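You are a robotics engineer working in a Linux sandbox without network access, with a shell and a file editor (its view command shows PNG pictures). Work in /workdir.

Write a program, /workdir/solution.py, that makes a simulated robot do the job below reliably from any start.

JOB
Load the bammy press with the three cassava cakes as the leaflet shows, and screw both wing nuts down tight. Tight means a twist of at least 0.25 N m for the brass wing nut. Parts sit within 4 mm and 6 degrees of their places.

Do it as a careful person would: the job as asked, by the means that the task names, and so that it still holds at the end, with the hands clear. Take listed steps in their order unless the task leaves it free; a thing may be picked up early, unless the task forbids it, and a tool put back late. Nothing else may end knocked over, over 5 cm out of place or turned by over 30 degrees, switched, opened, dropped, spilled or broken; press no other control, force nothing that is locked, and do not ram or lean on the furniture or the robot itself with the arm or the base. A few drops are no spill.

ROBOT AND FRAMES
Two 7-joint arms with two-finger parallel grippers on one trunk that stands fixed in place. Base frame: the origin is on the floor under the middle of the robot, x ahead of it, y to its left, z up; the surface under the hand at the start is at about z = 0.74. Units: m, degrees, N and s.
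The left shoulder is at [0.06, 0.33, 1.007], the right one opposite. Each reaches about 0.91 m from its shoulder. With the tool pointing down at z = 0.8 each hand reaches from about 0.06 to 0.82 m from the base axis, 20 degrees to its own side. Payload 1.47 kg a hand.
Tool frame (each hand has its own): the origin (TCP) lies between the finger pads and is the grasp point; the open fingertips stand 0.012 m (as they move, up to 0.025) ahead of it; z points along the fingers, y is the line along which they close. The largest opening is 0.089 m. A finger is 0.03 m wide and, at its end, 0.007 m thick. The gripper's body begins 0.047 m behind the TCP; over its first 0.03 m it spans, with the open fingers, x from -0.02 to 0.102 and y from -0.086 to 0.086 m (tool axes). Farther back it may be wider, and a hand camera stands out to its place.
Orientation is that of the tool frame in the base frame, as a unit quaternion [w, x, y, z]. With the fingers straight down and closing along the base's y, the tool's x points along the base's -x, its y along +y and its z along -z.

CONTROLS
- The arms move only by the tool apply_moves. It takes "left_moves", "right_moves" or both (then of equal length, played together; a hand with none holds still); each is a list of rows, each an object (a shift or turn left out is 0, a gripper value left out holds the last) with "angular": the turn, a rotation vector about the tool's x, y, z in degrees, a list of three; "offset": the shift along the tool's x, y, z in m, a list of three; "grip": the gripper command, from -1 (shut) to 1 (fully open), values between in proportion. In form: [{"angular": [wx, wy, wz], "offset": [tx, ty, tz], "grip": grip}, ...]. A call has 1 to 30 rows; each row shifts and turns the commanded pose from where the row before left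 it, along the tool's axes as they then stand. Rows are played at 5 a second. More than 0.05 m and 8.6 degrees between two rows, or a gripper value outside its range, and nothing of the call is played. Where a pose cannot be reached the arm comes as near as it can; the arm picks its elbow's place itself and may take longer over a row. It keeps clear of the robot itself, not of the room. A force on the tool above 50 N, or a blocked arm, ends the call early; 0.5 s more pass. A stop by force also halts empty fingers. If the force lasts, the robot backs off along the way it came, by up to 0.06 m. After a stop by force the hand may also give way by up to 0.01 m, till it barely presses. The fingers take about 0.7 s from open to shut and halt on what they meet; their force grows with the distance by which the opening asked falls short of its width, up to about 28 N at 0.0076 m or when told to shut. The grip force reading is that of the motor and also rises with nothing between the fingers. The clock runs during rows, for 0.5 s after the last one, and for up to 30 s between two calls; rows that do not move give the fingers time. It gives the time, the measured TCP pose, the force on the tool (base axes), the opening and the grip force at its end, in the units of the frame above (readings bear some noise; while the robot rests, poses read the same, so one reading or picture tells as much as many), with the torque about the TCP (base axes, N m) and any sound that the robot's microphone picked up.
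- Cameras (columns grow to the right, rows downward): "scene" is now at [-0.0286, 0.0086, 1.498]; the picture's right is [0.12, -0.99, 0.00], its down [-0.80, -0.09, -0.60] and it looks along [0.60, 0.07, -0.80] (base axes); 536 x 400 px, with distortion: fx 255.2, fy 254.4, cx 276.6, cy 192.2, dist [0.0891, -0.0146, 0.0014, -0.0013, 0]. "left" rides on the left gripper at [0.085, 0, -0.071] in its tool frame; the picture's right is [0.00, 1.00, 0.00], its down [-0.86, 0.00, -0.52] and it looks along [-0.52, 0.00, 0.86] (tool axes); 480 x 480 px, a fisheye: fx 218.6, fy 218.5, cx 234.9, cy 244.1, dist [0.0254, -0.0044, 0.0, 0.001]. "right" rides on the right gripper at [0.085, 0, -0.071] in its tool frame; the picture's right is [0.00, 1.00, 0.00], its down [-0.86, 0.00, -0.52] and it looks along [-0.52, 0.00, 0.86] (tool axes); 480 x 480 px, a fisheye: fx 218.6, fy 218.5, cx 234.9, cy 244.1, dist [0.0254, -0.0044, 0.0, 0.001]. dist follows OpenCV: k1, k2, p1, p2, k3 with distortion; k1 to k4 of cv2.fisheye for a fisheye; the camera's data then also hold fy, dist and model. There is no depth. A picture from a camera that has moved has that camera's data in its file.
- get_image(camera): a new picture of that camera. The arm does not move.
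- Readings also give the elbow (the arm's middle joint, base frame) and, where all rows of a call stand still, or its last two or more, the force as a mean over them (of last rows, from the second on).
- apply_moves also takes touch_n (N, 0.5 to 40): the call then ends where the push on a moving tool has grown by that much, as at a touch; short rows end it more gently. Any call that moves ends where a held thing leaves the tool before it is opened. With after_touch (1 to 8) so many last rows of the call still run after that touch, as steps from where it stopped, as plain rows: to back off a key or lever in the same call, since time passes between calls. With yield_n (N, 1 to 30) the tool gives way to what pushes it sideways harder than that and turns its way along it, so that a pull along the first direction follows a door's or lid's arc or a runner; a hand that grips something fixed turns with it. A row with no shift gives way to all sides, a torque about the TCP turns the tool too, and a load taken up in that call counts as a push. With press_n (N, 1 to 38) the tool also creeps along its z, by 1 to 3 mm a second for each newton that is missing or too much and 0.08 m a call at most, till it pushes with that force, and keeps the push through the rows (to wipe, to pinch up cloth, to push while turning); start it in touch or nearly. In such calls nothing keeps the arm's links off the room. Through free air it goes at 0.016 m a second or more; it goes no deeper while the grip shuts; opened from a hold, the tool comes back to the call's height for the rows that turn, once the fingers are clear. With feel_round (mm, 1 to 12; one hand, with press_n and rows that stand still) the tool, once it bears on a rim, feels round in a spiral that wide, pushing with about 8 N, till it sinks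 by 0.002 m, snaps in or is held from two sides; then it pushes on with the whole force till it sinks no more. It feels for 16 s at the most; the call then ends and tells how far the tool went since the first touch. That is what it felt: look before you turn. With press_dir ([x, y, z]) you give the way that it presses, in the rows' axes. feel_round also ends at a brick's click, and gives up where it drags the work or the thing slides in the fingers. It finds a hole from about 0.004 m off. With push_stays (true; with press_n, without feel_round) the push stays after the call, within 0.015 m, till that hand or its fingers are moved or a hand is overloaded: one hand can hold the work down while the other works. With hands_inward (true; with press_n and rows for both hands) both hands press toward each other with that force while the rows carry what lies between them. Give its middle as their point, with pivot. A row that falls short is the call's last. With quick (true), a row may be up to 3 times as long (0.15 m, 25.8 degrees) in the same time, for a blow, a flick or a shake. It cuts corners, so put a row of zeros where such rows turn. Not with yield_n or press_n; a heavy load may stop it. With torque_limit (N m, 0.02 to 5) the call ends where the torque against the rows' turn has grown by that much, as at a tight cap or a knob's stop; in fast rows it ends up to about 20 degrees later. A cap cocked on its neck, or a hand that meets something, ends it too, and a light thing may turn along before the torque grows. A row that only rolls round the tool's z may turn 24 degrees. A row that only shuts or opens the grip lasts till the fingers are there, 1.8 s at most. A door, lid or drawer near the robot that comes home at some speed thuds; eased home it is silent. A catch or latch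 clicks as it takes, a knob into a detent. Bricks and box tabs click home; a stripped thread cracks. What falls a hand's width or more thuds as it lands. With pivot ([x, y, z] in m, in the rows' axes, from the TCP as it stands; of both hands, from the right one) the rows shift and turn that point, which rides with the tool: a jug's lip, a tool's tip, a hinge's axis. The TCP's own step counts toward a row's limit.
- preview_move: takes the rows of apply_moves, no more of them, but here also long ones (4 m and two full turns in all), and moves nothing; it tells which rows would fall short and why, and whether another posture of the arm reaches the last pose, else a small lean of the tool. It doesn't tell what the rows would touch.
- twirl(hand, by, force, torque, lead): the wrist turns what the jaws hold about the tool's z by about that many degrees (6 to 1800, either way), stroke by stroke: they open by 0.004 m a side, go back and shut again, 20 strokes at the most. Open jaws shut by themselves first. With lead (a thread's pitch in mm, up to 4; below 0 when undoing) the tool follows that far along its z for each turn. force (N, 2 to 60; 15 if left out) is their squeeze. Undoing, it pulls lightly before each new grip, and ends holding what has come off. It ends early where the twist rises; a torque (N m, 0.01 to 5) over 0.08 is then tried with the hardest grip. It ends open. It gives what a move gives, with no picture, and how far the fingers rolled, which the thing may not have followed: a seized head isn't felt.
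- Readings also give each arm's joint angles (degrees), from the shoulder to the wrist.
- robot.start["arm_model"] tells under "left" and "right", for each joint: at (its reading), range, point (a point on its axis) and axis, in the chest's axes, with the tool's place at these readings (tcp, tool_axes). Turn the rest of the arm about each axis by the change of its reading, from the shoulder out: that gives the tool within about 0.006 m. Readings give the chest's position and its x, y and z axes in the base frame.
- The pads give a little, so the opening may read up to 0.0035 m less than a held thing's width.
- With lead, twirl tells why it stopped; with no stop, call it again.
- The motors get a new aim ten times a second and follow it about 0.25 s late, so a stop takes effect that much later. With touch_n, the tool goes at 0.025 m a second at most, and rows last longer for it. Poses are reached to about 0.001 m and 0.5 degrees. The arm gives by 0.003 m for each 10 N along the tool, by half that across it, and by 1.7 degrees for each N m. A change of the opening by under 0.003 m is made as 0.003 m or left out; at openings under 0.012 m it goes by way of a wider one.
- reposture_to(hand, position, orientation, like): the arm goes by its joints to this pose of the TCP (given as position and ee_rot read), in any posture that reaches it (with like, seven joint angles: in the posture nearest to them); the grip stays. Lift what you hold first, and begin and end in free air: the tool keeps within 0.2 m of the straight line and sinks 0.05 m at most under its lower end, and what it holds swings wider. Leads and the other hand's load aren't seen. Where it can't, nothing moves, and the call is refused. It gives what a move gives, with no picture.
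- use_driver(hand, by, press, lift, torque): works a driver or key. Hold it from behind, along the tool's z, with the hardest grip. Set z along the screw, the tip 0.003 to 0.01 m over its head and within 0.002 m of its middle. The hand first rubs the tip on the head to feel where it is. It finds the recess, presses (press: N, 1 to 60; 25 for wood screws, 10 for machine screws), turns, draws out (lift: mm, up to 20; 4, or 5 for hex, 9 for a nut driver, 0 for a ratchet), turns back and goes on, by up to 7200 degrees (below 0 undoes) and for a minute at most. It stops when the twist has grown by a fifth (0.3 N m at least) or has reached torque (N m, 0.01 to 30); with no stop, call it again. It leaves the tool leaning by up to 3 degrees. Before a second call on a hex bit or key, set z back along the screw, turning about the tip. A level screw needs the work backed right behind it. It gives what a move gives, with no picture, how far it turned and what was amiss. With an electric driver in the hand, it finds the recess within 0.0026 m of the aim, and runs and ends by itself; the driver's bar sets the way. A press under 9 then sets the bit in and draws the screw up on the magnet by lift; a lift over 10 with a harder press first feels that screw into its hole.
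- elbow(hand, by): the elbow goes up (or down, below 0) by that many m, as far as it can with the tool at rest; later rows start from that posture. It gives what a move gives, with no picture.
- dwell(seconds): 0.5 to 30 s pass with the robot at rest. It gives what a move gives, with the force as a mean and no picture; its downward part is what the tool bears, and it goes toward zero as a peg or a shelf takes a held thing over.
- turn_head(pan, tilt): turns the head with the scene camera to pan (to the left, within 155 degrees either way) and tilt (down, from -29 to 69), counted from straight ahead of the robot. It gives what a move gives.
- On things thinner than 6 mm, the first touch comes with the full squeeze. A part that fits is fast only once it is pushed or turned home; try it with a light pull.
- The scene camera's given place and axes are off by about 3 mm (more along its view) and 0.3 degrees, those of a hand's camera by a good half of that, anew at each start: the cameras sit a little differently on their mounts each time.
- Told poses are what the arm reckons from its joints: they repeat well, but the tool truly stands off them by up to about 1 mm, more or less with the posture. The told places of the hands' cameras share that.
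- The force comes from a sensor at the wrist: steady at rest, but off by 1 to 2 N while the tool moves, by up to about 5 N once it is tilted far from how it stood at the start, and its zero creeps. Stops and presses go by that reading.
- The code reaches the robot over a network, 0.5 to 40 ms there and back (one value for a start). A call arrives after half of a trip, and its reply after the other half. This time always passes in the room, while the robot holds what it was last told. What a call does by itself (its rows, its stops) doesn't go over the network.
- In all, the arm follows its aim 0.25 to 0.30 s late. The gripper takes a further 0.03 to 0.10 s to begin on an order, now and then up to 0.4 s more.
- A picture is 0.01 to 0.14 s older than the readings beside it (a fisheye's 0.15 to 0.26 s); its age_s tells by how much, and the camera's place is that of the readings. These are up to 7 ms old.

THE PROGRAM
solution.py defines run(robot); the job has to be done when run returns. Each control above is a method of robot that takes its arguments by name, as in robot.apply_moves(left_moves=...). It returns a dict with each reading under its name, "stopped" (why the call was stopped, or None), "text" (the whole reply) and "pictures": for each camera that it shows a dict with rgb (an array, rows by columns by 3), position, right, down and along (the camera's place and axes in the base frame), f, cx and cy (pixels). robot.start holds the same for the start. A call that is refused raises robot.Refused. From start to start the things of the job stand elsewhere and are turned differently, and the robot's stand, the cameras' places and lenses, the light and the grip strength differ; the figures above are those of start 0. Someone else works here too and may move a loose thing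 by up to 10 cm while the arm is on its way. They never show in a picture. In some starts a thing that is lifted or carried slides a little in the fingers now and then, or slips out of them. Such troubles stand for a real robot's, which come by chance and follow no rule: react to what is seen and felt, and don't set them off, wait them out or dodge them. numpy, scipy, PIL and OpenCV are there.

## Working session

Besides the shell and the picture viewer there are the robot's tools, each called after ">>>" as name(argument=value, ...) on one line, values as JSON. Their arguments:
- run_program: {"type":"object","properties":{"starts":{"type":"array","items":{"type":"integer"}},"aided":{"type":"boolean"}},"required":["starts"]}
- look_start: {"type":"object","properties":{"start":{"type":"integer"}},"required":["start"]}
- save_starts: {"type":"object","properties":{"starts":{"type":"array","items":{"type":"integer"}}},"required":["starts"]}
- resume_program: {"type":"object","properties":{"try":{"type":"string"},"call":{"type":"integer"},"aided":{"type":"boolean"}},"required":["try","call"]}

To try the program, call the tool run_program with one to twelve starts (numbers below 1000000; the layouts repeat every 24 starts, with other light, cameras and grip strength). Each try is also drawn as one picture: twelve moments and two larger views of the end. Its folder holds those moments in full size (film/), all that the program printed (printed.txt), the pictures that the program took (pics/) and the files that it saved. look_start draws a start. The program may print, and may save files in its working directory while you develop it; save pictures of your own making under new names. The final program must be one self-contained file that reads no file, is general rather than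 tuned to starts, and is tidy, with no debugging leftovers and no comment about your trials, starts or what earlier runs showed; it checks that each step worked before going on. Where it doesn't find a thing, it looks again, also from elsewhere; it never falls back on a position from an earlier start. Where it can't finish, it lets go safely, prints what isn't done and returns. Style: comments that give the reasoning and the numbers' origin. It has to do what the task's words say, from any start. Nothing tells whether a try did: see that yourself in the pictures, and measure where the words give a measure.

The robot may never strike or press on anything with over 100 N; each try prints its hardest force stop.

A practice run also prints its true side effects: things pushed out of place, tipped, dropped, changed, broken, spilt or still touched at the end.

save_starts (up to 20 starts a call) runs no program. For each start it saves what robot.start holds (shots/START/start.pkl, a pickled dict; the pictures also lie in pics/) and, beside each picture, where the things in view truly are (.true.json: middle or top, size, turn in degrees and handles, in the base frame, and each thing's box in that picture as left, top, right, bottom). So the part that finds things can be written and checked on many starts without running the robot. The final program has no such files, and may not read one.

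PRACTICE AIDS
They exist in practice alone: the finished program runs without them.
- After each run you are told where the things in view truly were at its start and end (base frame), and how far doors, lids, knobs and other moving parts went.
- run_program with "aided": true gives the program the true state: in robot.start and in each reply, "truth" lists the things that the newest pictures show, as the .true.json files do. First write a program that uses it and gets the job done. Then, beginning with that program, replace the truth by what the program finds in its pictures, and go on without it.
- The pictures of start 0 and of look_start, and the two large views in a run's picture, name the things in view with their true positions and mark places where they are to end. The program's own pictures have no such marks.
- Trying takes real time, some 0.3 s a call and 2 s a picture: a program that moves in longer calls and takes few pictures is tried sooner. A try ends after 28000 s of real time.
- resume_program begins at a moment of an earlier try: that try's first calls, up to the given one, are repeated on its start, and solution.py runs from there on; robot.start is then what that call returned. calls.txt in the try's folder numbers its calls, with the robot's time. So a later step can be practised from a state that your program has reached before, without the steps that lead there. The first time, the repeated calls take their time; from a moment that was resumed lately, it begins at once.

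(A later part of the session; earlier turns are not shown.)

```bash
cd /workdir && cat src/c_view.py src/d_world.py
```

```text
# ---------------------------------------------------------------- pictures

TABLE_COLOUR = np.array([88.0, 110.0, 134.0])    # the blue of the table under even light


def sample(image, pixels):
    """The image's values at pixels of any shape (..., 2), interpolated."""
    flat = pixels.reshape(-1, pixels.shape[-2] if pixels.ndim > 2 else 1, 2).astype(np.float32)
    values = cv2.remap(image, flat, None, cv2.INTER_LINEAR)
    return values.reshape(pixels.shape[:-1] + image.shape[2:])


class View:
    """A picture of a hand's fisheye camera, with the place that it was taken from."""

    def __init__(self, picture, tool, opening, mount=np.zeros(6)):
        left, _, right = np.linalg.svd(np.array([picture["right"], picture["down"], picture["along"]]).T)
        self.told = frame(picture["position"], left @ right)
        self.focal = np.array([picture["f"], picture["fy"]])
        self.centre = np.array([picture["cx"], picture["cy"]])
        self.dist = np.r_[picture["dist"][::-1], 1.0]
        self.tool, self.opening = tool, opening
        self.remount(mount)
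        # Each camera has its own cast and exposure: scale the channels till the table has its usual blue.
        image = cv2.GaussianBlur(picture["rgb"].astype(np.float32), (0, 0), 0.6)
        some = image[:300:3, ::3].reshape(-1, 3)
        blue = some[(some[:, 2] > 1.25 * some[:, 0]) & (some[:, 2] > 1.08 * some[:, 1]) & (some[:, 2] > 50)]
        gain = TABLE_COLOUR / np.median(blue, 0) if len(blue) > 300 else np.ones(3)
        self.image = image * gain.astype(np.float32)
        rows, columns = np.indices(image.shape[:2])
        self.lit = np.hypot(rows - self.centre[1], columns - self.centre[0]) < 238    # the fisheye's circle
        self.lit[:2] = self.lit[-2:] = self.lit[:, :2] = self.lit[:, -2:] = False

    def clear(self):
        """The pixels that show the room and not the hand, with a few to spare."""
        grid = np.indices(self.lit.shape)[::-1, ::4, ::4].transpose(1, 2, 0)
        seen = self.shows(self.eye + self.rays(grid.reshape(-1, 2))).reshape(grid.shape[:2])
        return cv2.resize(cv2.erode(seen.astype(np.float32), np.ones((3, 3))), self.lit.shape[::-1])

    @functools.lru_cache(32)
    def pixels_of(self, colour):
        """1 where the picture has that colour. Ratios to the table's colour hold in light and shade."""
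        red, light, blue = np.log((self.image + 4) / (TABLE_COLOUR + 4)).transpose(2, 0, 1)
        warm, green = red - blue, light - (red + blue) / 2
        grey = (warm > 0.35) & (warm < 0.8) & (abs(green) < 0.08)
        return {"blue": (abs(warm) < 0.2) & (light > -0.6), "paper": (warm > 0.35) & (green < 0.05),
                "grey": grey, "white": grey & (light > 0.1), "steel": np.clip(warm / 0.25 - 0.6, 0, 1) * (warm < 0.7),
                "brown": (warm > 0.75) & (green < -0.03), "tan": (warm > 0.8) & (green > 0) & (green < 0.11 * warm),
                "brass": (warm > 0.65) & (green > 0.12 * warm), "green": (warm < 0.6) & (green > 0.15)}[colour].astype(np.float32)

    def remount(self, mount):
        """Correct the told place by the mount's error: a shift and a turn along the camera's axes."""
        self.pose = nudged(self.told, mount, self.told[:3, :3])
        self.eye = self.pose[:3, 3]

    def project(self, points):
        local = (np.asarray(points) - self.eye) @ self.pose[:3, :3]
        off = np.hypot(local[..., 0], local[..., 1])
        angle = np.arctan2(off, local[..., 2])
        scale = angle * np.polyval(self.dist, angle ** 2) / np.maximum(off, 1e-12)
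        return local[..., :2] * scale[..., None] * self.focal + self.centre

    def rays(self, pixels):
        flat = (np.asarray(pixels, float) - self.centre) / self.focal
        angle = bent = np.linalg.norm(flat, axis=-1)
        for _ in range(5):
            angle = bent / np.polyval(self.dist, angle ** 2)
        local = np.concatenate([unit(flat) * np.sin(angle)[..., None], np.cos(angle)[..., None]], -1)
        return local @ self.pose[:3, :3].T

    def on_level(self, pixels, z):
        rays = self.rays(pixels)
        return self.eye + rays * ((z - self.eye[2]) / np.minimum(rays[..., 2:], -1e-3))

    def depth(self, things, points):
        """Distance from the eye, on the way through each point, to the first of the (shape, pose) things."""
        result = np.full(len(points), np.inf)
        rays = unit(points - self.eye)
        for shape, pose in things:
            eye, local = carry(inverse(pose), self.eye), rays @ pose[:3, :3]
            for solid in shape.solids:
                result = np.minimum(result, solid.entry(eye, local))
        return result

    def shows(self, points, things=()):
        """Which points lie in the picture and are hidden neither by the hand nor by the things."""
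        columns, rows = np.clip(self.project(points), 0, np.array(self.lit.shape[::-1]) - 1).round().astype(int).T
        cover = self.depth([(hand_shape(round(self.opening / MM)), self.tool), *things], points)
        return self.lit[rows, columns] & (cover > np.linalg.norm(points - self.eye, axis=1) - 1 * MM)


# ---------------------------------------------------------------- fitting a shape to pictures

def traces(view, shape, pose, others):
    """The visible lines of a shape, in groups: points, tangents, outward directions, mix, width."""
    eye = carry(inverse(pose), view.eye)
    groups = [(m.points, m.tangents, m.outward, m.mix, m.width) for m in shape.marks if eye[2] > m.points[:, 2].min()]
    if shape.outlined:
        points, tangents, outward = map(np.vstack, zip(*[solid.contour(eye) for solid in shape.outlined]))
        # Only the outer outline counts: where the part lies over itself there is little to see.
        aside = unit(np.cross(tangents, points - eye))
        aside *= np.sign((aside * outward).sum(1))[:, None]
        free = np.isinf(view.depth([(shape, pose)], carry(pose, points + 0.6 * MM * aside)))
        groups.append((points[free], tangents[free], aside[free], shape.mix, 0.0))
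    for points, tangents, outward, mix, width in groups:
        seen = view.shows(carry(pose, points), [(shape, pose), *others])
        if seen.any():
            yield points[seen], tangents[seen], outward[seen], mix, width


def seek(view, pose, trace, reach):
    """Look across each point of a trace for its line: pixel found, the normal there, and the contrast."""
    points, tangents, outward, mix, width = trace
    pixels = view.project(carry(pose, points))
    along = unit(view.project(carry(pose, points + 0.1 * MM * tangents)) - pixels)
    out = view.project(carry(pose, points + 0.1 * MM * outward)) - pixels
    normal = along[:, ::-1] * [1, -1]
    per_metre = (normal * out).sum(1) / (0.1 * MM)
    normal *= np.sign(per_metre)[:, None]
    steps = np.arange(-reach, reach + 0.1, 0.5)
    grey = view.image @ mix.astype(np.float32)

    def profile(offset):
        line = pixels[:, None] + (steps + np.reshape(offset, (-1, 1)))[..., None] * normal[:, None]
        return sum(sample(grey, line + k * along[:, None]) for k in (-1, 0, 1)) / 3

    if width:
        flank = width * abs(per_metre) / 2 + 1.3
        inner = np.maximum(flank - 2.3, 0)
        rise, fall = profile(-inner) - profile(-flank), profile(inner) - profile(flank)
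        response = (rise + fall) / 2 - 0.2 * abs(rise - fall)
    else:
        response = profile(-1.0) - profile(1.0)
    before, peak, after = response[:, :-2], response[:, 1:-1], response[:, 2:]
    peaks = np.where((peak >= before) & (peak >= after), np.maximum(peak, 0), 0)
    best = np.arange(len(peaks)), (peaks * (1 - 0.4 * (steps[1:-1] / reach) ** 2)).argmax(1)    # the nearer the better
    bend = np.maximum(2 * peak[best] - before[best] - after[best], 1e-6)
    offset = steps[1:-1][best[1]] + np.clip(0.25 * (after[best] - before[best]) / bend, -0.25, 0.25)
    return pixels + offset[:, None] * normal, normal, peaks[best]


class Fit:
    """The pose that lays a shape's lines on those of the pictures.

    spread says how far off the guess may be (m and degrees, along axes); reaches are the search
    widths in pixels, round by round. With mount given, the camera's mount is fitted as well.
    score is the share of the visible lines that were found within a pixel.
    """

    MOUNT_SPREAD = np.array([3 * MM, 3 * MM, 5 * MM, 0.3, 0.3, 0.3])    # from the robot's description

    def __init__(self, views, shape, guess, spread, reaches=(6, 4, 2.5, 2), others=(), axes=np.eye(3), mount=None):
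        spread = np.r_[spread, self.MOUNT_SPREAD] if mount is not None else np.array(spread, float)
        state = np.zeros(len(spread)) if mount is None else np.r_[np.zeros(6), mount] / spread
        self.pose, self.mount, self.score, self.count = guess, mount, 0.0, 0

        def settle(state):
            self.pose = nudged(guess, (state * spread)[:6], axes)
            if mount is not None:
                self.mount = (state * spread)[6:]
                for view in views:
                    view.remount(self.mount)

        def misses(state):
            settle(state)
            return np.concatenate([((view.project(carry(self.pose, points)) - pixels) * normal).sum(1)
                                   for view, points, pixels, normal, _ in found])

        for reach in reaches:
            settle(state)
            found = [(view, trace[0], *seek(view, self.pose, trace, reach))
                     for view in views for trace in traces(view, shape, self.pose, others)]
            self.count = sum(len(entry[1]) for entry in found)
            if self.count < 8:
                self.score = 0.0
                return
            contrast = np.concatenate([entry[4] for entry in found])
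            trust = contrast ** 2 / (contrast ** 2 + 8.0 ** 2)
            miss = misses(state)
            slopes = np.array([(misses(state + 1e-3 * step) - miss) / 1e-3 for step in np.eye(len(state))]).T
            change = np.zeros(len(state))
            for width in np.geomspace(reach / 2, reach / 5, 6):
                weight = trust / (1 + ((miss + slopes @ change) / width) ** 2) ** 2
                normal_matrix = slopes.T @ (slopes * weight[:, None]) + np.eye(len(state))
                change = -np.linalg.solve(normal_matrix, slopes.T @ (weight * miss) + state)
            state = state + change
            self.score = float(np.mean((abs(misses(state)) < 1.0) & (contrast > 5)))


# ---------------------------------------------------------------- finding things

# How far a fit may move from its guess: x, y, z in m, then turns about them in degrees.
SLIDING = (10 * MM, 10 * MM, 1e-6, 1e-4, 1e-4, 8)
FREE = (10 * MM, 10 * MM, 6 * MM, 12, 12, 8)
WIDE_SEARCH = (10, 6, 4, 2.5, 2)


def overhead(views, colour, level, cell, area):
    """Lay the pictures out on a level as seen from above: the spots, their share of a colour, and which are seen."""
    eyes = np.array([view.eye[:2] for view in views])
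    low, high = np.maximum(eyes.min(0) - 0.34, area[0]), np.minimum(eyes.max(0) + 0.34, area[1])
    spots = np.stack(np.meshgrid(*map(np.arange, low, high, (cell, cell)), [level], indexing="ij"), -1)[:, :, 0]
    total, weight = np.zeros((2, *spots.shape[:2]), np.float32)
    for view in views:
        pixels, distance = view.project(spots), np.linalg.norm(spots - view.eye, axis=-1)
        # The nearest camera counts most; past 55 degrees from the vertical things hide each other.
        trust = sample(view.clear, pixels) * (view.eye[2] - level > 0.57 * distance) / distance ** 6
        total += trust * sample(view.pixels_of(colour), pixels)
        weight += trust
    return spots, total / np.maximum(weight, 1e-6), (weight > 0).astype(np.float32)


@functools.lru_cache(None)
def stencil(shape, yaw, cell):
    """Masks of a shape's footprint and of a band round it, each summing to 1."""
    fine, band = cell / 3, max(2 * cell, 5 * MM)
    size = 2 * int((np.hypot(shape.half_length, shape.half_width) + 2 * band) / cell) + 1
    inside = np.zeros((3 * size, 3 * size), np.uint8)
    for solid in shape.solids:
        corners = carry(turn(z=yaw), solid.corners)[:, 1::-1] / fine + (3 * size - 1) / 2
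        cv2.fillConvexPoly(inside, cv2.convexHull(corners.round().astype(np.int32)), 1)
    away = cv2.distanceTransform(1 - inside, cv2.DIST_L2, 3) * fine
    masks = [cv2.resize(np.float32(mask), (size, size), interpolation=cv2.INTER_AREA)
             for mask in (inside, (away > 1.5 * MM) & (away < 1.5 * MM + band))]
    return [mask / mask.sum() for mask in masks]


def likely_poses(views, shape, area):
    """Upright poses on the table at which the shape's colour fills its footprint and ends there, best first."""
    cell = 4 * MM if shape.long else 2 * MM
    spots, share, seen = overhead(views, shape.colour, TABLE + shape.level, cell, area)
    yaws = [0] if shape.round else range(0, 180, 3 if shape.long else 15)
    scores = []
    for yaw in yaws:
        (inside, inside_seen), (band, band_seen) = (
            [cv2.filter2D(layer, -1, mask, borderType=cv2.BORDER_CONSTANT) for layer in (share, seen)]
            for mask in stencil(shape, yaw, cell))
        scores.append(inside / np.maximum(inside_seen, 0.8) - band / np.maximum(band_seen, 0.5))
    best, which = np.max(scores, 0), np.argmax(scores, 0)
    for _ in range(COUNT[shape] + 2):
        at = np.unravel_index(best.argmax(), best.shape)
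        # Thin things never fill their footprint: a ring's rim and a nut's wings are a pixel or two wide.
        if best[at] < (0.3 if shape in (RING, NUT) else 0.55):
            return
        yield standing(*spots[at][:2], TABLE, yaws[which[at]])
        best[np.linalg.norm(spots - spots[at], axis=-1) < (0.1 if shape.long else 0.035)] = 0


class Relief:
    """The height of whatever stands on the table, each thing widened by a margin, on a grid of 1 mm."""

    CORNER = np.array([0.1, -0.9])

    def __init__(self, bodies, margin):
        self.heights = np.full((1100, 1900), TABLE, np.float32)
        for shape, pose in bodies:
            for solid in shape.solids:
                corners = carry(pose, solid.corners)[:, :2]
                (i0, i1), (j0, j1) = self.cells(np.array([corners.min(0) - margin, corners.max(0) + margin + MM]))
                spots = np.mgrid[i0:i1, j0:j1].transpose(1, 2, 0) * MM + self.CORNER
                self.heights[i0:i1, j0:j1] = np.maximum(self.heights[i0:i1, j0:j1], solid.top(pose, spots, margin))

    def cells(self, points):
        cells = np.clip((points[..., :2] - self.CORNER) / MM + 0.5, 0, np.array(self.heights.shape) - 1).astype(int)
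        return cells[..., 0], cells[..., 1]

    def under(self, points):
        return self.heights[self.cells(points)]

    def lift(self, points):
        """How far the points have to rise to be clear (below 0 if they are)."""
        return float((self.under(points) - points[:, 2]).max())


class Thing:
    def __init__(self, shape, pose):
        self.shape, self.pose = shape, pose
        self.fixed = shape in (PRESS, LEAFLET)    # also true of a part once it is in its place

    @property
    def middle(self):
        return carry(self.pose, UP * self.shape.height / 2)


class World:
    """What is known of the table and the things on it."""

    def __init__(self, views):
        spots, blue, seen = overhead(views, "blue", TABLE, 10 * MM, ((0.1, -0.9), (1.1, 1.0)))
        rows, columns = (np.flatnonzero(blue.sum(axis) > 0.25 * seen.sum(axis) + 5) for axis in (1, 0))
        self.area = spots[rows[0], columns[0], :2], spots[rows[-1], columns[-1], :2]
        self.things = []

    def of(self, shape):
        return [thing for thing in self.things if thing.shape is shape]

    def loose(self, shape):
        return [thing for thing in self.of(shape) if not thing.fixed]

    def bodies(self, but=None, near=None):
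        """Shapes and poses of the things: all but one, and if asked only those near a pose."""
        return [(thing.shape, thing.pose) for thing in self.things if thing is not but
                and (near is None or apart(thing.pose, near) < 0.2 + thing.shape.half_length)]

    def measure(self, thing, views):
        """Fit a thing afresh from about where it is thought to be. It stands level unless it plainly leans."""
        shape, others = thing.shape, self.bodies(thing, thing.pose)
        views = sorted(views, key=lambda view: np.linalg.norm(view.eye - thing.middle))[:3]
        level = standing(*thing.middle[:2], TABLE, heading(thing.pose))
        if shape.long:
            # The search places long things less well along their length than across it.
            guesses = [level @ shift(x=along) for along in (0, -12 * MM, 12 * MM)]
        else:
            guesses = [shift(z=z - TABLE) @ level for z in {TABLE, float(Relief(others, 0).under(level[:3, 3]))}]
        best = max((Fit(views, shape, guess, SLIDING, WIDE_SEARCH, others) for guess in guesses), key=lambda fit: fit.score)
        if not shape.long and best.score < 0.85:
            about = shift(z=shape.height / 2)
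            guesses = [shift(z=8 * MM) @ level @ about @ turn(*(25 * spoke)) @ inverse(about)
                       for spoke, _ in circles([(0, 0, 0)], 1, 6)]
            leaning = max((Fit(views, shape, guess, FREE, WIDE_SEARCH, others) for guess in guesses), key=lambda fit: fit.score)
            dbg('      measure', shape.name, 'level %.2f leaning %.2f %.0f deg' % (best.score, leaning.score, lean(leaning.pose)))  # dev
            if leaning.score > best.score + 0.12 and lean(leaning.pose) > 8:
                best = leaning
        thing.pose = best.pose
        return best.score

    def discover(self, views, shape):
        """Add the things of a kind that the pictures show and that are not known yet."""
        for pose in likely_poses(views, shape, self.area):
            if any(np.all(abs(carry(inverse(thing.pose), pose[:3, 3])[:2]) < (thing.shape.half_length, thing.shape.half_width))
                   for thing in self.things if thing.shape is not BOARD or shape is BOARD):
                continue    # that colour belongs to a known thing
            new = Thing(shape, pose)
            if len(self.of(shape)) < COUNT[shape] and self.measure(new, views) > 0.45:
                self.things.append(new)

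    def review(self, view, wanted):
        """Forget the loose things that a picture shows to be gone, and find where they are now."""
        for thing in [thing for thing in self.things if not thing.fixed]:
            others = self.bodies(thing, thing.pose)
            plain = (np.linalg.norm(thing.middle[:2] - view.eye[:2]) < view.eye[2] - TABLE
                     and view.shows(carry(thing.pose, thing.shape.corners), others).mean() > 0.7)
            if plain or thing is wanted:
                fit = Fit([view], thing.shape, thing.pose, SLIDING, WIDE_SEARCH, others)
                if fit.score < 0.35 or apart(fit.pose, thing.pose) > 9 * MM:
                    dbg('      gone', thing.shape.name, thing.middle, '%.2f' % fit.score, apart(fit.pose, thing.pose))  # dev
                    self.things.remove(thing)
        for shape in COUNT:
            if len(self.of(shape)) < COUNT[shape]:
                self.discover([view], shape)
```

```bash
cd /workdir && cat src/e_arm.py dev/hook.py dev/lib.py dev/x_survey.py dev/s7.py dev/s5.py t_layout.py
```

```text
# ---------------------------------------------------------------- the arms

DOWN = frame(axes=np.diag([-1.0, 1.0, -1.0]))    # fingers down, camera on the -x side
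WIDE = 0.0887                                     # the opening at grip 1


class Trouble(Exception):
    """A step did not go as it should."""


def swing_and_yaw(pose):
    """Split a tool's attitude into a yaw about the vertical and, after it, a swing away from it."""
    axis = np.cross(-UP, pose[:3, 2])
    swing = unit(axis) * np.degrees(np.arccos(np.clip(-pose[2, 2], -1, 1)))
    return swing, heading(turn(*-swing) @ pose @ DOWN)


class Arm:
    # From the arm's model: upper arm and forearm together, and the wrist's centre behind and beside the TCP.
    STRETCH, WRIST_BACK, WRIST_ASIDE = 0.649, 0.247, 0.076
    ROLL_LIMIT = 150    # of the last joint's 175 degrees; the rest is for the elbow's drift

    def __init__(self, robot, side):
        self.robot, self.side = robot, side
        self.sign = 1 if side == "left" else -1
        self.shoulder = np.add(robot.start["chest position"], robot.start["arm_model"][side]["point"][0])
        self.mount = np.zeros(6)
        self.read(robot.start)

    def read(self, reply):
        w, x, y, z = reply[self.side + "_ee_rot"]
        self.pose = frame(reply[self.side + "_position"], Rotation.from_quat([x, y, z, w]).as_matrix())
        self.opening = reply[self.side + "_gripper_width"]
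        self.squeeze = reply[self.side + "_grasp_force"]
        self.force = np.array(reply[self.side + "_contact_force"])
        self.torque = np.array(reply[self.side + "_ft_torque"])
        self.reply = reply
        return reply["stopped"]

    # ---- where the arm can go

    def outward(self, position):
        return bearing(position[:2] - self.shoulder[:2])

    def roll(self, pose):
        """The last joint's angle, near enough: 0 with the camera on the side away from the shoulder."""
        return wrap(swing_and_yaw(pose)[1] - self.outward(pose[:3, 3] - self.WRIST_BACK * pose[:3, 2]) - 180)

    def slack(self, pose):
        """How much farther the arm could stretch at this pose."""
        to_flange = pose[:3, 3] - self.WRIST_BACK * pose[:3, 2] - self.shoulder
        along = to_flange @ pose[:3, 2]
        across = np.sqrt(max(to_flange @ to_flange - along ** 2, 0))
        return self.STRETCH - np.hypot(along, across - self.WRIST_ASIDE)

    def reaches(self, pose, spare=0.012):
        """The arm is neither stretched nor folded up (a wrist nearer than 0.2 m), and the roll is in range."""
        return spare < self.slack(pose) < self.STRETCH - 0.2 and abs(self.roll(pose)) < self.ROLL_LIMIT

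    def stance(self, x, y, z, roll=0.0, tilt=0.0):
        """A tool pose with that roll, its fingers leaning away from the shoulder by tilt."""
        return shift(x, y, z) @ turn(z=self.outward(np.array([x, y]))) @ turn(y=-tilt) @ turn(z=180 + roll) @ DOWN

    def course(self, start, end, shares):
        """Poses along the straight line; the tool yaws the way round that the last joint allows."""
        (swing_a, yaw_a), (swing_b, yaw_b) = swing_and_yaw(start), swing_and_yaw(end)
        sweep = self.roll(end) - self.roll(start) + wrap(self.outward(end[:3, 3]) - self.outward(start[:3, 3]))
        sweep = wrap(yaw_b - yaw_a) if abs(wrap(yaw_b - yaw_a)) < 20 else sweep + wrap(yaw_b - yaw_a - sweep)
        return [shift(*(start[:3, 3] * (1 - s) + end[:3, 3] * s)) @ turn(*(swing_a * (1 - s) + swing_b * s))
                @ turn(z=yaw_a + sweep * s) @ DOWN for s in shares]

    def steps(self, start, end, length, angle):
        """The course cut into steps of at most that length and angle."""
        probe = self.course(start, end, [0, 0.01])
        count = max(np.linalg.norm(end[:3, 3] - start[:3, 3]) / length,
                    100 * np.linalg.norm(turn_between(*probe)) / angle, 1)
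        return self.course(start, end, np.linspace(0, 1, int(np.ceil(count)) + 1)[1:])

    # ---- moving

    def play(self, rows, **options):
        return self.read(self.robot.apply_moves(**{self.side + "_moves": rows}, **options))

    def follow(self, poses, **options):
        """Play the poses as rows. Returns why the robot stopped, or None."""
        for first in range(0, len(poses), 30):
            chain = [self.pose, *poses[first:first + 30]]
            rows = [{"offset": (inverse(a) @ b)[:3, 3].tolist(), "angular": turn_between(a, b).tolist()}
                    for a, b in zip(chain, chain[1:])]
            stopped = self.play(rows, **options)
            if stopped:
                return stopped
        return None

    def go(self, *goals, speed=0.2, rest=0):
        """Move through free air, and then stand for so many rows."""
        poses = []
        for start, end in zip([self.pose, *goals], goals):
            poses += self.steps(start, end, speed / 5, 7.5)
        stopped = self.follow(poses + [goals[-1]] * rest)
        if stopped or np.linalg.norm(self.pose[:3, 3] - goals[-1][:3, 3]) > 10 * MM:
            raise Trouble(f"the {self.side} arm did not get where it was sent ({stopped})")

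    def repose(self, goal):
        """Go by the joints to a pose high above the table, ending with the elbow up."""
        x, y, z, w = Rotation.from_matrix(goal[:3, :3]).as_quat()
        like = [-self.sign * self.outward(goal[:3, 3]), 20, 0, 95, 0, 60, self.sign * self.roll(goal)]
        try:
            self.read(self.robot.reposture_to(hand=self.side, position=goal[:3, 3].tolist(),
                                              orientation=[w, x, y, z], like=like))
        except self.robot.Refused:
            self.go(goal)

    def open_to(self, opening):
        self.play([{"grip": float(np.clip(2 * opening / WIDE - 1, -1, 1))}])

    def look(self):
        # A picture is up to 0.26 s older than its readings, so the arm first comes to rest.
        self.read(self.robot.dwell(seconds=0.5))
        picture = self.robot.get_image(camera=self.side)["pictures"][self.side]
        return View(picture, self.pose, self.opening, self.mount)

# ---- dev hook
import pickle, time, traceback
LOG=[]; T0=time.time(); DBG=open('debug.txt','w'); CALLS=[0]
np.set_printoptions(precision=2,suppress=True,linewidth=200)
def dbg(*a): print(*a,file=DBG,flush=True)
def look(self):
    self.read(self.robot.dwell(seconds=0.5))
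    r=self.robot.get_image(camera=self.side); picture=r["pictures"][self.side]
    self.truth=r.get('truth')
    LOG.append(dict(tag=getattr(self,'tag',''),hand=self.side,pic=dict(picture),last={k:v for k,v in self.reply.items() if k not in('pictures','text','truth')},truth=r.get('truth'),mount=self.mount.copy()))
    LOG[-1]['pic']['png']=cv2.imencode('.png',LOG[-1]['pic'].pop('rgb'))[1]
    v=View(picture,self.pose,self.opening,self.mount); v.n=len(LOG)-1; v.truth=self.truth
    dbg(f'   pic {v.n} {self.side} t={self.reply["t"]}')
    return v
Arm.look=look
_run=run
def run(robot):
    try: _run(robot)
    except Exception: dbg(traceback.format_exc()); raise
    finally:
        pickle.dump(LOG,open('log.pkl','wb')); print('real time',round(time.time()-T0),'pictures',len(LOG))
import glob,pickle,json,sys,time
for f in sorted(glob.glob('/workdir/src/[a-e]_*.py')): exec(compile(open(f).read(),f,'exec'))
np.set_printoptions(linewidth=200,precision=4,suppress=True)
def tq(p,q): return frame(p,Rotation.from_quat([q[1],q[2],q[3],q[0]]).as_matrix())
def load(run,mounts={}):
    L=pickle.load(open(f'/workdir/runs/{run}/log.pkl','rb')); V=[]
    for l in L:
        h=l['hand']
        if 'png' in l['pic']: l['pic']['rgb']=cv2.imdecode(l['pic'].pop('png'),1)
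        if 'last' in l: T=tq(l['last'][h+'_position'],l['last'][h+'_ee_rot']); w=l['last'][h+'_gripper_width']
        else: T=tq(l['pos'],l['q']); w=l['w']
        v=View(l['pic'],T,w,mounts.get(h,l.get('mount',np.zeros(6)))); v.log=l; V.append(v)
    return V
def overlay(v,items,size=380,r=None,centre=None,others=()):
    pts=[]
    for shape,pose in items:
        for tr in traces(v,shape,pose,others): pts.append(v.project(carry(pose,tr[0])))
    pts=np.vstack(pts) if pts else np.array([[240.,240]])
    c=(pts.min(0)+pts.max(0))/2 if centre is None else np.array(centre,float)
    r=r or max(20,(pts.max(0)-pts.min(0)).max()/2+8); sc=size/(2*r)
    M=np.array([[sc,0,size/2-c[0]*sc],[0,sc,size/2-c[1]*sc]])
    im=cv2.warpAffine(v.image,M,(size,size),flags=cv2.INTER_CUBIC)
    im=(255*(np.clip(im,0,255)/255.)**.8).astype(np.uint8)[...,::-1].copy()
    for p in pts@M[:,:2].T+M[:,2]: cv2.circle(im,tuple((p*16).round().astype(int)),16,(255,0,255),-1,cv2.LINE_AA,4)
    return im
def sheet(ims,fn='/workdir/v/a.png',n=4,labels=None):
    ims=list(ims)
    if labels:
        for im,l in zip(ims,labels): cv2.putText(im,str(l),(4,16),0,.5,(0,255,255),1,cv2.LINE_AA)
    while len(ims)%n: ims.append(ims[0]*0)
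    cv2.imwrite(fn,np.vstack([np.hstack(ims[i:i+n]) for i in range(0,len(ims),n)]))
FLAT=[.01,.01,1e-6,1e-4,1e-4,5]
def resid(views,shape,pose,reach=3,others=()):
    out=[];w=[]
    for v in views:
        for tr in traces(v,shape,pose,others):
            px,n,c=seek(v,pose,tr,reach); out.append(((px-v.project(carry(pose,tr[0])))*n).sum(1)); w.append(c)
    return np.concatenate(out),np.concatenate(w)
def dimfit(make,p0,cases,step=.5,rounds=4,spread=FLAT,fixed={}):
    p=dict(p0); cases=[list(c) for c in cases]
    def cost(p,refit=False):
        sh=make(**p,**fixed); tot=0;n=0
        for c in cases:
            f=Fit(c[0],sh,c[1],c[2] if len(c)>2 else spread,(3,2) if refit else (2,))
            if refit: c[1]=f.pose
            r,w=resid(c[0],sh,f.pose); w=w**2/(w**2+64); tot+=(1-w/(1+(r/.6)**2)).sum(); n+=len(w)
        return tot/n
    best=cost(p,True); print('start',best)
    for it in range(rounds):
        for k in p:
            for sg in(1,-1):
                imp=False
                for _ in range(8):
                    q=dict(p); q[k]+=sg*step; c=cost(q)
                    if c<best: best=c;p=q;imp=True
                    else: break
                if imp: break
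        best=cost(p,True); step*=.6
    print(make.__name__,round(best,3),{k:round(v,2) for k,v in p.items()})
    return p,cases
NAMES={'drip pan':'pan','pierced ring':'ring','cassava cake':'cake','wooden plunger':'plunger','press bar':'bar','brass wing nut':'nut','cassava board':'board','leaflet':'leaflet'}
def truths(V):
    T={}
    for v in V:
        for t in v.log['truth'] or []:
            if t['name'] in NAMES: T[(t['name'],tuple(np.round(t['centre'],2)))]=t
    out=[]
    for t in T.values():
        if not any(o[0]==NAMES[t['name']] and np.linalg.norm(o[1][:2,3]-t['centre'][:2])<.01 for o in out):
            out.append((NAMES[t['name']],standing(*t['centre'][:2],t['centre'][2]-t['size'][2]/2,t['yaw']),t['tilt']))
    return out
def dbg(*a): print(*a)
SH={s.name:s for s in COUNT}
def compare(W,T):
    out=[]
    for t in W.things:
        c=[(np.linalg.norm(t.middle[:2]-q[:2,3]),q,tilt) for k,q,tilt in T if k==t.shape.name]
        if not c: out.append('%s(%.3f,%.3f)'%(t.shape.name,*t.pose[:2,3])); continue
        d,q,tilt=min(c,key=lambda e:e[0]); dz=t.middle[2]-q[2,3]-t.shape.height/2
        out.append('%s %.1f'%(t.shape.name[:3],d*1e3)+(' z%+.0f'%(dz*1e3) if abs(dz)>.0015 else '')+(' tilt %.0f/%d'%(lean(t.pose),tilt) if tilt or lean(t.pose)>1 else ''))
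    return ', '.join(out)+' MISSING '*any(len(W.of(s))<n for s,n in COUNT.items())+' '.join(s.name for s,n in COUNT.items() if len(W.of(s))<n)
def run(robot):
    L,R=Arm(robot,'left'),Arm(robot,'right')
    np.set_printoptions(precision=2,suppress=True)
    def rep(a,g,tag):
        print(tag,a.side,(a.pose[:3,3]-g[:3,3])*1e3,turn_between(g,a.pose),a.reply[a.side+'_joint angles'],round(a.roll(g)),a.reply['t'],round(time.time()-T0))
    for a in (R,L):
        g=a.stance(.36,.5*a.sign,1.0); a.repose(g); rep(a,g,'park'); a.tag='survey'; a.look()
    for a,ys in ((L,(.56,.2)),(R,(-.48,-.14))):
        a.tag='survey'
        for g in (a.stance(.72,ys[0],.96,0,25),a.stance(.72,ys[1],.96,0,25),a.stance(.42,.17*a.sign,1.0)):
            a.go(g); rep(a,g,'go'); a.look(); rep(a,g,'  looked')
        a.tag='calib'
        c=np.array([.6,.12]); d=c-a.shoulder[:2]; u=unit(d); b=a.shoulder[:2]+u*min(np.linalg.norm(d),.62)
        for k,roll in enumerate((-135,-45,45,135)):
            p=b+np.array([-u[1],u[0]])*.07*(-1)**k
            g=a.stance(*p,.93,roll); a.go(g,rest=2*(k%2)); rep(a,g,'go'); a.look(); rep(a,g,'  looked')
        a.go(shift(z=.05)@a.pose)
        a.repose(a.stance(.36,.5*a.sign,1.0))
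exec(open('/workdir/dev/lib.py').read())
M=pickle.load(open('dev/m007.pkl','rb'))
for s in range(1,7):
  for cal in(0,1):
    if s==6 and cal: continue
    V=load(f'007_start{s}',{h:M[s,h][0] for h in('left','right')} if cal else {}); T=truths(V); S=[v for v in V if v.log['tag']=='survey']; t=time.time()
    W=World(S)
    for sh in COUNT: W.discover(S,sh)
    print(s,cal,'%.0fs'%(time.time()-t),W.area,compare(W,T))
exec(open('/workdir/dev/lib.py').read())
SH={s.name:s for s in COUNT}
P0={1:(0.587,0.068),2:(.639,.021),3:(.588,.022),4:(.589,.220),5:(.587,.221),6:(.586,.234)}
out={}; cases=[]
for s in range(1,7):
    V=load(f'007_start{s}'); T=truths(V); others=[(SH[k],p) for k,p,_ in T]
    for h in('left','right'):
        W=[v for v in V if v.log['hand']==h]
        for name,U in(('calib',[v for v in W if v.log['tag']=='calib']),('all',[v for v in W if np.linalg.norm(v.eye[:2]-P0[s])<.33])):
            t=time.time(); f=Fit(U,PRESS,standing(*P0[s],TABLE,90),[.01,.01,1e-6,1e-4,1e-4,3],(10,6,4,2.5,2,2),others,mount=np.zeros(6))
            for v in W: v.remount(f.mount)
            E=[]
            for k,p,tilt in T:
                if k in('ring','nut','bar','pan') and not tilt:
                    v=min(W,key=lambda v:np.linalg.norm(v.eye-p[:3,3]))
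                    if np.linalg.norm(v.eye-p[:3,3])<.33:
                        g=Fit([v],SH[k],p,FLAT,(4,2.5,2))
                        if g.score>.6: E.append((g.pose-p)[:2,3]*1e3)
            print(s,h[0],name,len(U),'%.1fs'%(time.time()-t),'%.2f'%f.score,f.count,(f.pose[:2,3]*1e3).round(1),round(heading(f.pose),2),(f.mount[:3]*1e3).round(1),f.mount[3:].round(2),'parts rms %.2f n%d'%(np.sqrt(np.mean(np.square(E))),len(E)) if E else '')
        out[s,h]=(f.mount,f.pose); cases.append((U,f.pose))
pickle.dump(out,open('dev/m007.pkl','wb'))
dimfit(press_shape,dict(hx=171,hy=54.5,nx=158,ny=40,nz=31,nr=3.5),cases[::2],step=.4,rounds=2)
import json,pickle,glob,numpy as np,cv2
def truth(s):
    T={}
    for c in ['scene','left','right']:
        for t in json.load(open(f'shots/{s}/pics/000_{c}.true.json'))['things']:
            T[(t['name'],tuple(t['centre']))]=t
    return [T[k] for k in sorted(T)]
if __name__=='__main__':
  ims=[]
  col={'drip pan':(128,128,128),'pierced ring':(255,100,0),'cassava cake':(0,200,200),'wooden plunger':(0,120,200),'press bar':(0,0,150),'brass wing nut':(200,0,200),'cassava board':(0,150,0)}
  R={}
  for s in range(24):
    im=np.full((260,400,3),255,np.uint8)
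    P=lambda x,y:(int((0.85-y)*270),int((1.1-x)*270))
    T=truth(s)
    if len(T)!=14: print(s,len(T),[t['name'] for t in T])
    for t in T:
        x,y,z=t['centre']; a=np.radians(t['yaw']); R.setdefault(t['name'],[]).append([x,y,z,t['tilt']])
        if t['name'] in('pierced ring','cassava cake','wooden plunger'): cv2.circle(im,P(x,y),int(t['size'][0]/2*270),col[t['name']],-1 if t['tilt']==0 else 2)
        else:
            u=np.array([np.cos(a),np.sin(a)])*t['size'][0]/2; v=np.array([-np.sin(a),np.cos(a)])*t['size'][1]/2
            c=np.array([x,y]); cv2.polylines(im,[np.array([P(*(c+i*u+j*v)) for i,j in[(1,1),(1,-1),(-1,-1),(-1,1)]])],True,col[t['name']],2)
    for sh in (.33,-.33): cv2.circle(im,P(.06,sh),int(.8*270),(200,200,200),1)
    cv2.putText(im,str(s),(5,20),0,.7,(0,0,0),2); cv2.rectangle(im,(0,0),(399,259),(0,0,0))
    ims.append(im)
  cv2.imwrite('v/a.png',np.vstack([np.hstack(ims[i*4:i*4+4]) for i in range(6)]))
  for k,v in R.items(): print(k,np.min(v,0),np.max(v,0))
```

```bash
cd /workdir && cat dev/x_mech0.py dev/x_mech2.py dev/x_mech3.py dev/x_mech4.py; python t_layout.py; cat shots/0/pics/000_scene.true.json | head -c 2500
```

```text
MOUNT0=[[0.00144, -0.00035, -0.00358, -0.16468, 0.2662, 0.03821], [0.00094, 0.00044, -0.00097, -0.28881, 0.15139, -0.17834]]
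PRESS=standing(.5881,.1184,TABLE,89.97)
SH={'drip pan':pan_shape(),'pierced ring':ring_shape(),'cassava cake':cake_shape(),'wooden plunger':plunger_shape(),'press bar':bar_shape(),'brass wing nut':nut_shape()}
def st(a,tag,g=None):
    f=lambda v,n=1:' '.join('%.*f'%(n,x) for x in v)
    txt=a.reply['text']; k=max(txt.find('sound'),txt.find('heard'))
    dbg(tag,a.side[0],'t',a.reply['t'],'p',f(a.pose[:3,3]*1e3),'w %.1f sq %.1f'%(a.opening*1e3,a.squeeze),'F',f(a.force),'T',f(a.torque,2),'' if g is None else 'err '+f((a.pose[:3,3]-g[:3,3])*1e3)+' | '+f(turn_between(g,a.pose)),(a.reply['stopped'] or '')[:70],txt[k-10:k+80] if k>=0 else '')
def tool(x,y,z,cam): return standing(x,y,z,cam+180)@DOWN
def true(v,name,near):
    c=[t for t in v.truth if t['name']==name]; t=min(c,key=lambda t:np.hypot(t['centre'][0]-near[0],t['centre'][1]-near[1])); dbg('   truth',name,t['centre'],t['yaw'],t['tilt'],t['foot_top_z'])
    return standing(*t['centre'][:2],t['foot_top_z'][0],t['yaw'])
def exact(a,g):
    x,y,z,w=Rotation.from_matrix(g[:3,:3]).as_quat()
    a.read(a.robot.reposture_to(hand=a.side,position=g[:3,3].tolist(),orientation=[w,x,y,z],like=list(a.reply[a.side+'_joint angles'])))
def lower(a,g,n=5,step=.005):
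    s=a.follow(a.steps(a.pose,g,step,3),touch_n=n); st(a,'lower',g); return s
def pick(a,name,near,cam,tip,width,opening,close=None):
    a.repose(tool(*near,.96,cam if cam is not None else 0)); a.open_to(opening)
    a.go(tool(*near,.87,cam)); v=a.look(); p=true(v,name,near)
    if apart(p,standing(*near))>.01:
        near=p[:2,3]; a.go(tool(*near,.87,cam)); v=a.look(); p=true(v,name,near)
    if name in('drip pan','press bar','brass wing nut'): cam=cam+wrap(heading(p)-cam,180)
    g=tool(*p[:2,3],p[2,3]+tip+fingertip(width),cam)
    a.go(shift(z=.03)@g,rest=2); st(a,'above',shift(z=.03)@g); lower(a,g)
    for w in (close or [0]): a.open_to(w); st(a,'closed %.1f'%(w*1e3),g)
    a.go(shift(z=.03)@g,speed=.05); a.read(a.robot.dwell(seconds=.5)); st(a,'lifted'); v=a.look(); true(v,name,near)
    a.go(tool(*p[:2,3],.94,cam))
def place(a,name,at,cam,tip,width,opening,above=.03,n=4,extra=.002):
    g=tool(*at[:2],at[2]+tip+fingertip(width),cam)
    a.go(tool(*at[:2],.94,cam)); a.go(shift(z=above)@g,rest=2); st(a,'over',shift(z=above)@g)
    exact(a,shift(z=above)@g); st(a,'exact',shift(z=above)@g)
    v=a.look(); true(v,name,at)
    lower(a,shift(z=-extra)@g,n); a.read(a.robot.dwell(seconds=.5)); st(a,'down',g)
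    a.open_to(opening); st(a,'opened',g); a.go(shift(z=.05)@g,speed=.1); v=a.look(); true(v,name,at)
    a.go(tool(*at[:2],.94,cam))
def seat(k,z): return carry(PRESS,[.076*k,0,z])
def arms(robot):
    L,R=Arm(robot,'left'),Arm(robot,'right'); L.mount,R.mount=map(np.array,MOUNT0); return L,R
def run(robot):
    L,R=arms(robot)
    # cake squeeze curve
    R.repose(tool(.485,-.184,.96,0)); R.open_to(.062); g=tool(.485,-.184,.752+.009+fingertip(.05),0); R.go(shift(z=.03)@g); lower(R,g)
    for w in (.052,.049,.046):
        R.open_to(w); R.read(robot.dwell(seconds=.5)); st(R,'cake %.1f'%(w*1e3))
    for w in (.048,.047,.0455):
        R.open_to(.056); R.open_to(w); R.read(robot.dwell(seconds=.5)); st(R,'cake %.1f'%(w*1e3))
    R.open_to(.062); R.go(shift(z=.15)@g)
    R.repose(R.stance(.36,-.5,1.0))
    pick(L,'press bar',(.699,.102),-90,.003,.034,.052)
    z0=.877+.003+fingertip(.034)
    L.go(tool(*PRESS[:2,3],.94,-90))
    for dx,dy,da in ((0,0,0),(1,0,0),(2,0,0),(3,0,0),(0,1.5,0),(0,3,0),(0,0,.6),(0,0,1.2),(0,0,0)):
        g=tool(PRESS[0,3]+dx*MM,PRESS[1,3]+dy*MM,z0,-90+da); dbg('--',dx,dy,da)
        L.go(shift(z=.006)@g,speed=.05,rest=2); st(L,'over',g)
        lower(L,shift(z=-.02)@g,10,.002)
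        v=L.look(); true(v,'press bar',(.588,.118))
    lower(L,shift(z=-.04)@g,6,.003); L.open_to(.05); L.go(shift(z=.06)@g); v=L.look(); true(v,'press bar',(.588,.118))
def stroke(a,deg,**k):
    n=int(np.ceil(abs(deg)/20)); return a.play([{"angular":[0,0,deg/n]}]*n,**k)
def run(robot):
    L,R=arms(robot)
    L.go(shift(z=.05)@L.pose)
    pick(L,'brass wing nut',(.723,.491),0,.003,.019,.04)
    stud=carry(PRESS,[.148,0,0])+[0,.001,0]
    out=L.outward(stud)
    g=tool(*stud[:2],.877+.003+fingertip(.019),out+90)
    L.go(shift(z=.03)@g); L.go(shift(z=.006)@g,speed=.05,rest=2); st(L,'over',g); v=L.look(); true(v,'brass wing nut',stud)
    lower(L,shift(z=-.02)@g,6,.002); v=L.look(); true(v,'brass wing nut',stud)
    for i in range(3):
        stroke(L,180,press_n=4,torque_limit=.3); st(L,'turned',g); dbg(L.reply['text'][:400] if i==0 else '')
        v=L.look(); true(v,'brass wing nut',stud)
        L.open_to(.06); stroke(L,-180); st(L,'back',g); v=L.look(); true(v,'brass wing nut',stud); L.open_to(0); st(L,'shut',g)
    L.read(robot.twirl(hand='left',by=720,force=15,torque=.3,lead=1.25)); st(L,'twirl',g); dbg(L.reply['text'][:900]); v=L.look(); true(v,'brass wing nut',stud)
def stroke(a,deg,step=20,dz=0,**k):
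    n=int(np.ceil(abs(deg)/step)); return a.play([{"angular":[0,0,deg/n],"offset":[0,0,dz/n]}]*n,**k)
def run(robot):
    L,R=arms(robot)
    stud=np.array([.588,.2677]); z=.869
    g=tool(*stud,z+.003+fingertip(.021),128)
    L.open_to(.056); L.go(g); st(L,'ready',g)
    for i in range(14):
        L.open_to(0); st(L,'shut',g)
        s=stroke(L,180,dz=.000625,torque_limit=.12); st(L,'turned',g); z-=.000625
        if s: break
        g=tool(*stud,z+.003+fingertip(.021),128)
        L.open_to(.056); L.follow(L.steps(L.pose,g,.01,7.5) if 0 else []); stroke(L,-180,24); L.go(g); st(L,'back',g)
    v=L.look(); true(v,'brass wing nut',stud)
    for i in range(14):
        stroke(L,4,4); L.read(robot.dwell(seconds=.5)); st(L,'step',g)
        if abs(L.torque[2])>.6: break
    v=L.look(); true(v,'brass wing nut',stud); true(v,'press bar',stud)
    L.open_to(.056); st(L,'open'); L.go(shift(z=.06)@L.pose); v=L.look(); true(v,'brass wing nut',stud)
    R.repose(tool(.735,-.341,.96,0)); R.open_to(.062); g=tool(.735,-.341,.74+.009+fingertip(.05),0); R.go(shift(z=.03)@g); lower(R,g)
    for w in (.046,.043,.040,.037,.034):
        R.open_to(w); R.read(robot.dwell(seconds=.5)); st(R,'cake %.1f'%(w*1e3))
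        if R.squeeze>8: break
    R.look(); R.open_to(.062); R.go(shift(z=.06)@g); v=R.look(); dbg([t for t in v.truth if 'cake' in t['name']])
13 13 ['brass wing nut', 'brass wing nut', 'cassava cake', 'cassava cake', 'cassava cake', 'drip pan', 'pierced ring', 'pierced ring', 'pierced ring', 'press bar', 'wooden plunger', 'wooden plunger', 'wooden plunger']
14 13 ['brass wing nut', 'brass wing nut', 'cassava cake', 'cassava cake', 'cassava cake', 'drip pan', 'pierced ring', 'pierced ring', 'pierced ring', 'press bar', 'wooden plunger', 'wooden plunger', 'wooden plunger']
23 13 ['brass wing nut', 'brass wing nut', 'cassava cake', 'cassava cake', 'cassava cake', 'drip pan', 'pierced ring', 'pierced ring', 'pierced ring', 'press bar', 'wooden plunger', 'wooden plunger', 'wooden plunger']
brass wing nut [ 0.341 -0.377  0.752  0.   ] [0.875 0.605 0.752 0.   ]
cassava board [ 0.422 -0.331  0.746  0.   ] [ 0.623 -0.115  0.746  0.   ]
cassava cake [ 0.363 -0.577  0.751  0.   ] [ 0.832  0.249  0.763 34.   ]
drip pan [0.352 0.145 0.749 0.   ] [0.599 0.564 0.749 0.   ]
pierced ring [0.359 0.046 0.759 0.   ] [0.903 0.693 0.759 0.   ]
press bar [ 0.684 -0.08   0.751  0.   ] [0.822 0.527 0.751 0.   ]
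wooden plunger [ 0.317 -0.535  0.763  0.   ] [0.91  0.228 0.763 0.   ]
{"time_s": 0.0, "things": [{"name": "drip pan", "centre": [0.484, 0.473, 0.749], "size": [0.24, 0.082, 0.018], "yaw": -19.0, "tilt": 0, "foot_top_z": [0.74, 0.758], "box": [128, 167, 194, 226]}, {"name": "pierced ring", "centre": [0.731, 0.635, 0.759], "size": [0.059, 0.059, 0.038], "yaw": 31.0, "tilt": 0, "foot_top_z": [0.74, 0.778], "box": [136, 134, 156, 150]}, {"name": "cassava cake", "centre": [0.485, -0.184, 0.763], "size": [0.05, 0.05, 0.022], "yaw": -124.0, "tilt": 0, "foot_top_z": [0.752, 0.774], "box": [341, 201, 357, 216]}, {"name": "wooden plunger", "centre": [0.41, 0.026, 0.763], "size": [0.051, 0.051, 0.046], "yaw": 43.0, "tilt": 0, "foot_top_z": [0.74, 0.786], "box": [278, 215, 294, 231]}, {"name": "pierced ring", "centre": [0.731, 0.406, 0.759], "size": [0.059, 0.059, 0.038], "yaw": -16.0, "tilt": 0, "foot_top_z": [0.74, 0.778], "box": [192, 138, 209, 155]}, {"name": "cassava cake", "centre": [0.363, -0.275, 0.751], "size": [0.05, 0.05, 0.022], "yaw": -43.0, "tilt": 0, "foot_top_z": [0.74, 0.762], "box": [372, 237, 391, 255]}, {"name": "wooden plunger", "centre": [0.69, -0.141, 0.763], "size": [0.051, 0.051, 0.046], "yaw": 129.0, "tilt": 0, "foot_top_z": [0.74, 0.786], "box": [328, 158, 336, 172]}, {"name": "pierced ring", "centre": [0.503, 0.205, 0.759], "size": [0.059, 0.059, 0.038], "yaw": 124.0, "tilt": 0, "foot_top_z": [0.74, 0.778], "box": [230, 185, 247, 204]}, {"name": "cassava cake", "centre": [0.735, -0.341, 0.751], "size": [0.05, 0.05, 0.022], "yaw": 23.0, "tilt": 0, "foot_top_z": [0.74, 0.762]}, {"name": "wooden plunger", "centre": [0.61, -0.407, 0.763], "size": [0.051, 0.051, 0.046], "yaw": -11.0, "tilt": 0, "foot_top_z": [0.74, 0.786], "box": [401, 178, 419, 194]}, {"name":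 "press bar", "centre": [0.699, 0.102, 0.751], "size": [0.336, 0.034, 0.022], "yaw": -90.0, "tilt": 0, "foot_top_z": [0.74, 0.762], "box": [231, 151, 315, 167]}, {"name": "brass wing nut", "centre": [0.723, 0.491, 0.752], "size": [0.046, 0.022, 0.024], "yaw": -34.0, "tilt": 0, "foot_top_z": [0.74, 0.764], "box": [176, 143, 185, 151]}, {"name": "brass wing nut", "centre": [0.798, -0.079, 0.752], "size": [0.046, 0.022, 0.024], "yaw": -146.0, "tilt": 0, "foot_top_z": [0.74, 0.764], "box": [315, 141, 323, 149]}, {"name": "cassava board", "centre": [0.471, -0.192, 0.746], "size": [0.26, 0.085, 0.012], "yaw": -111.0, "tilt": 0, "foot_top_z": [0.74, 0.752], "box": [311, 191, 393, 240]}]}
```

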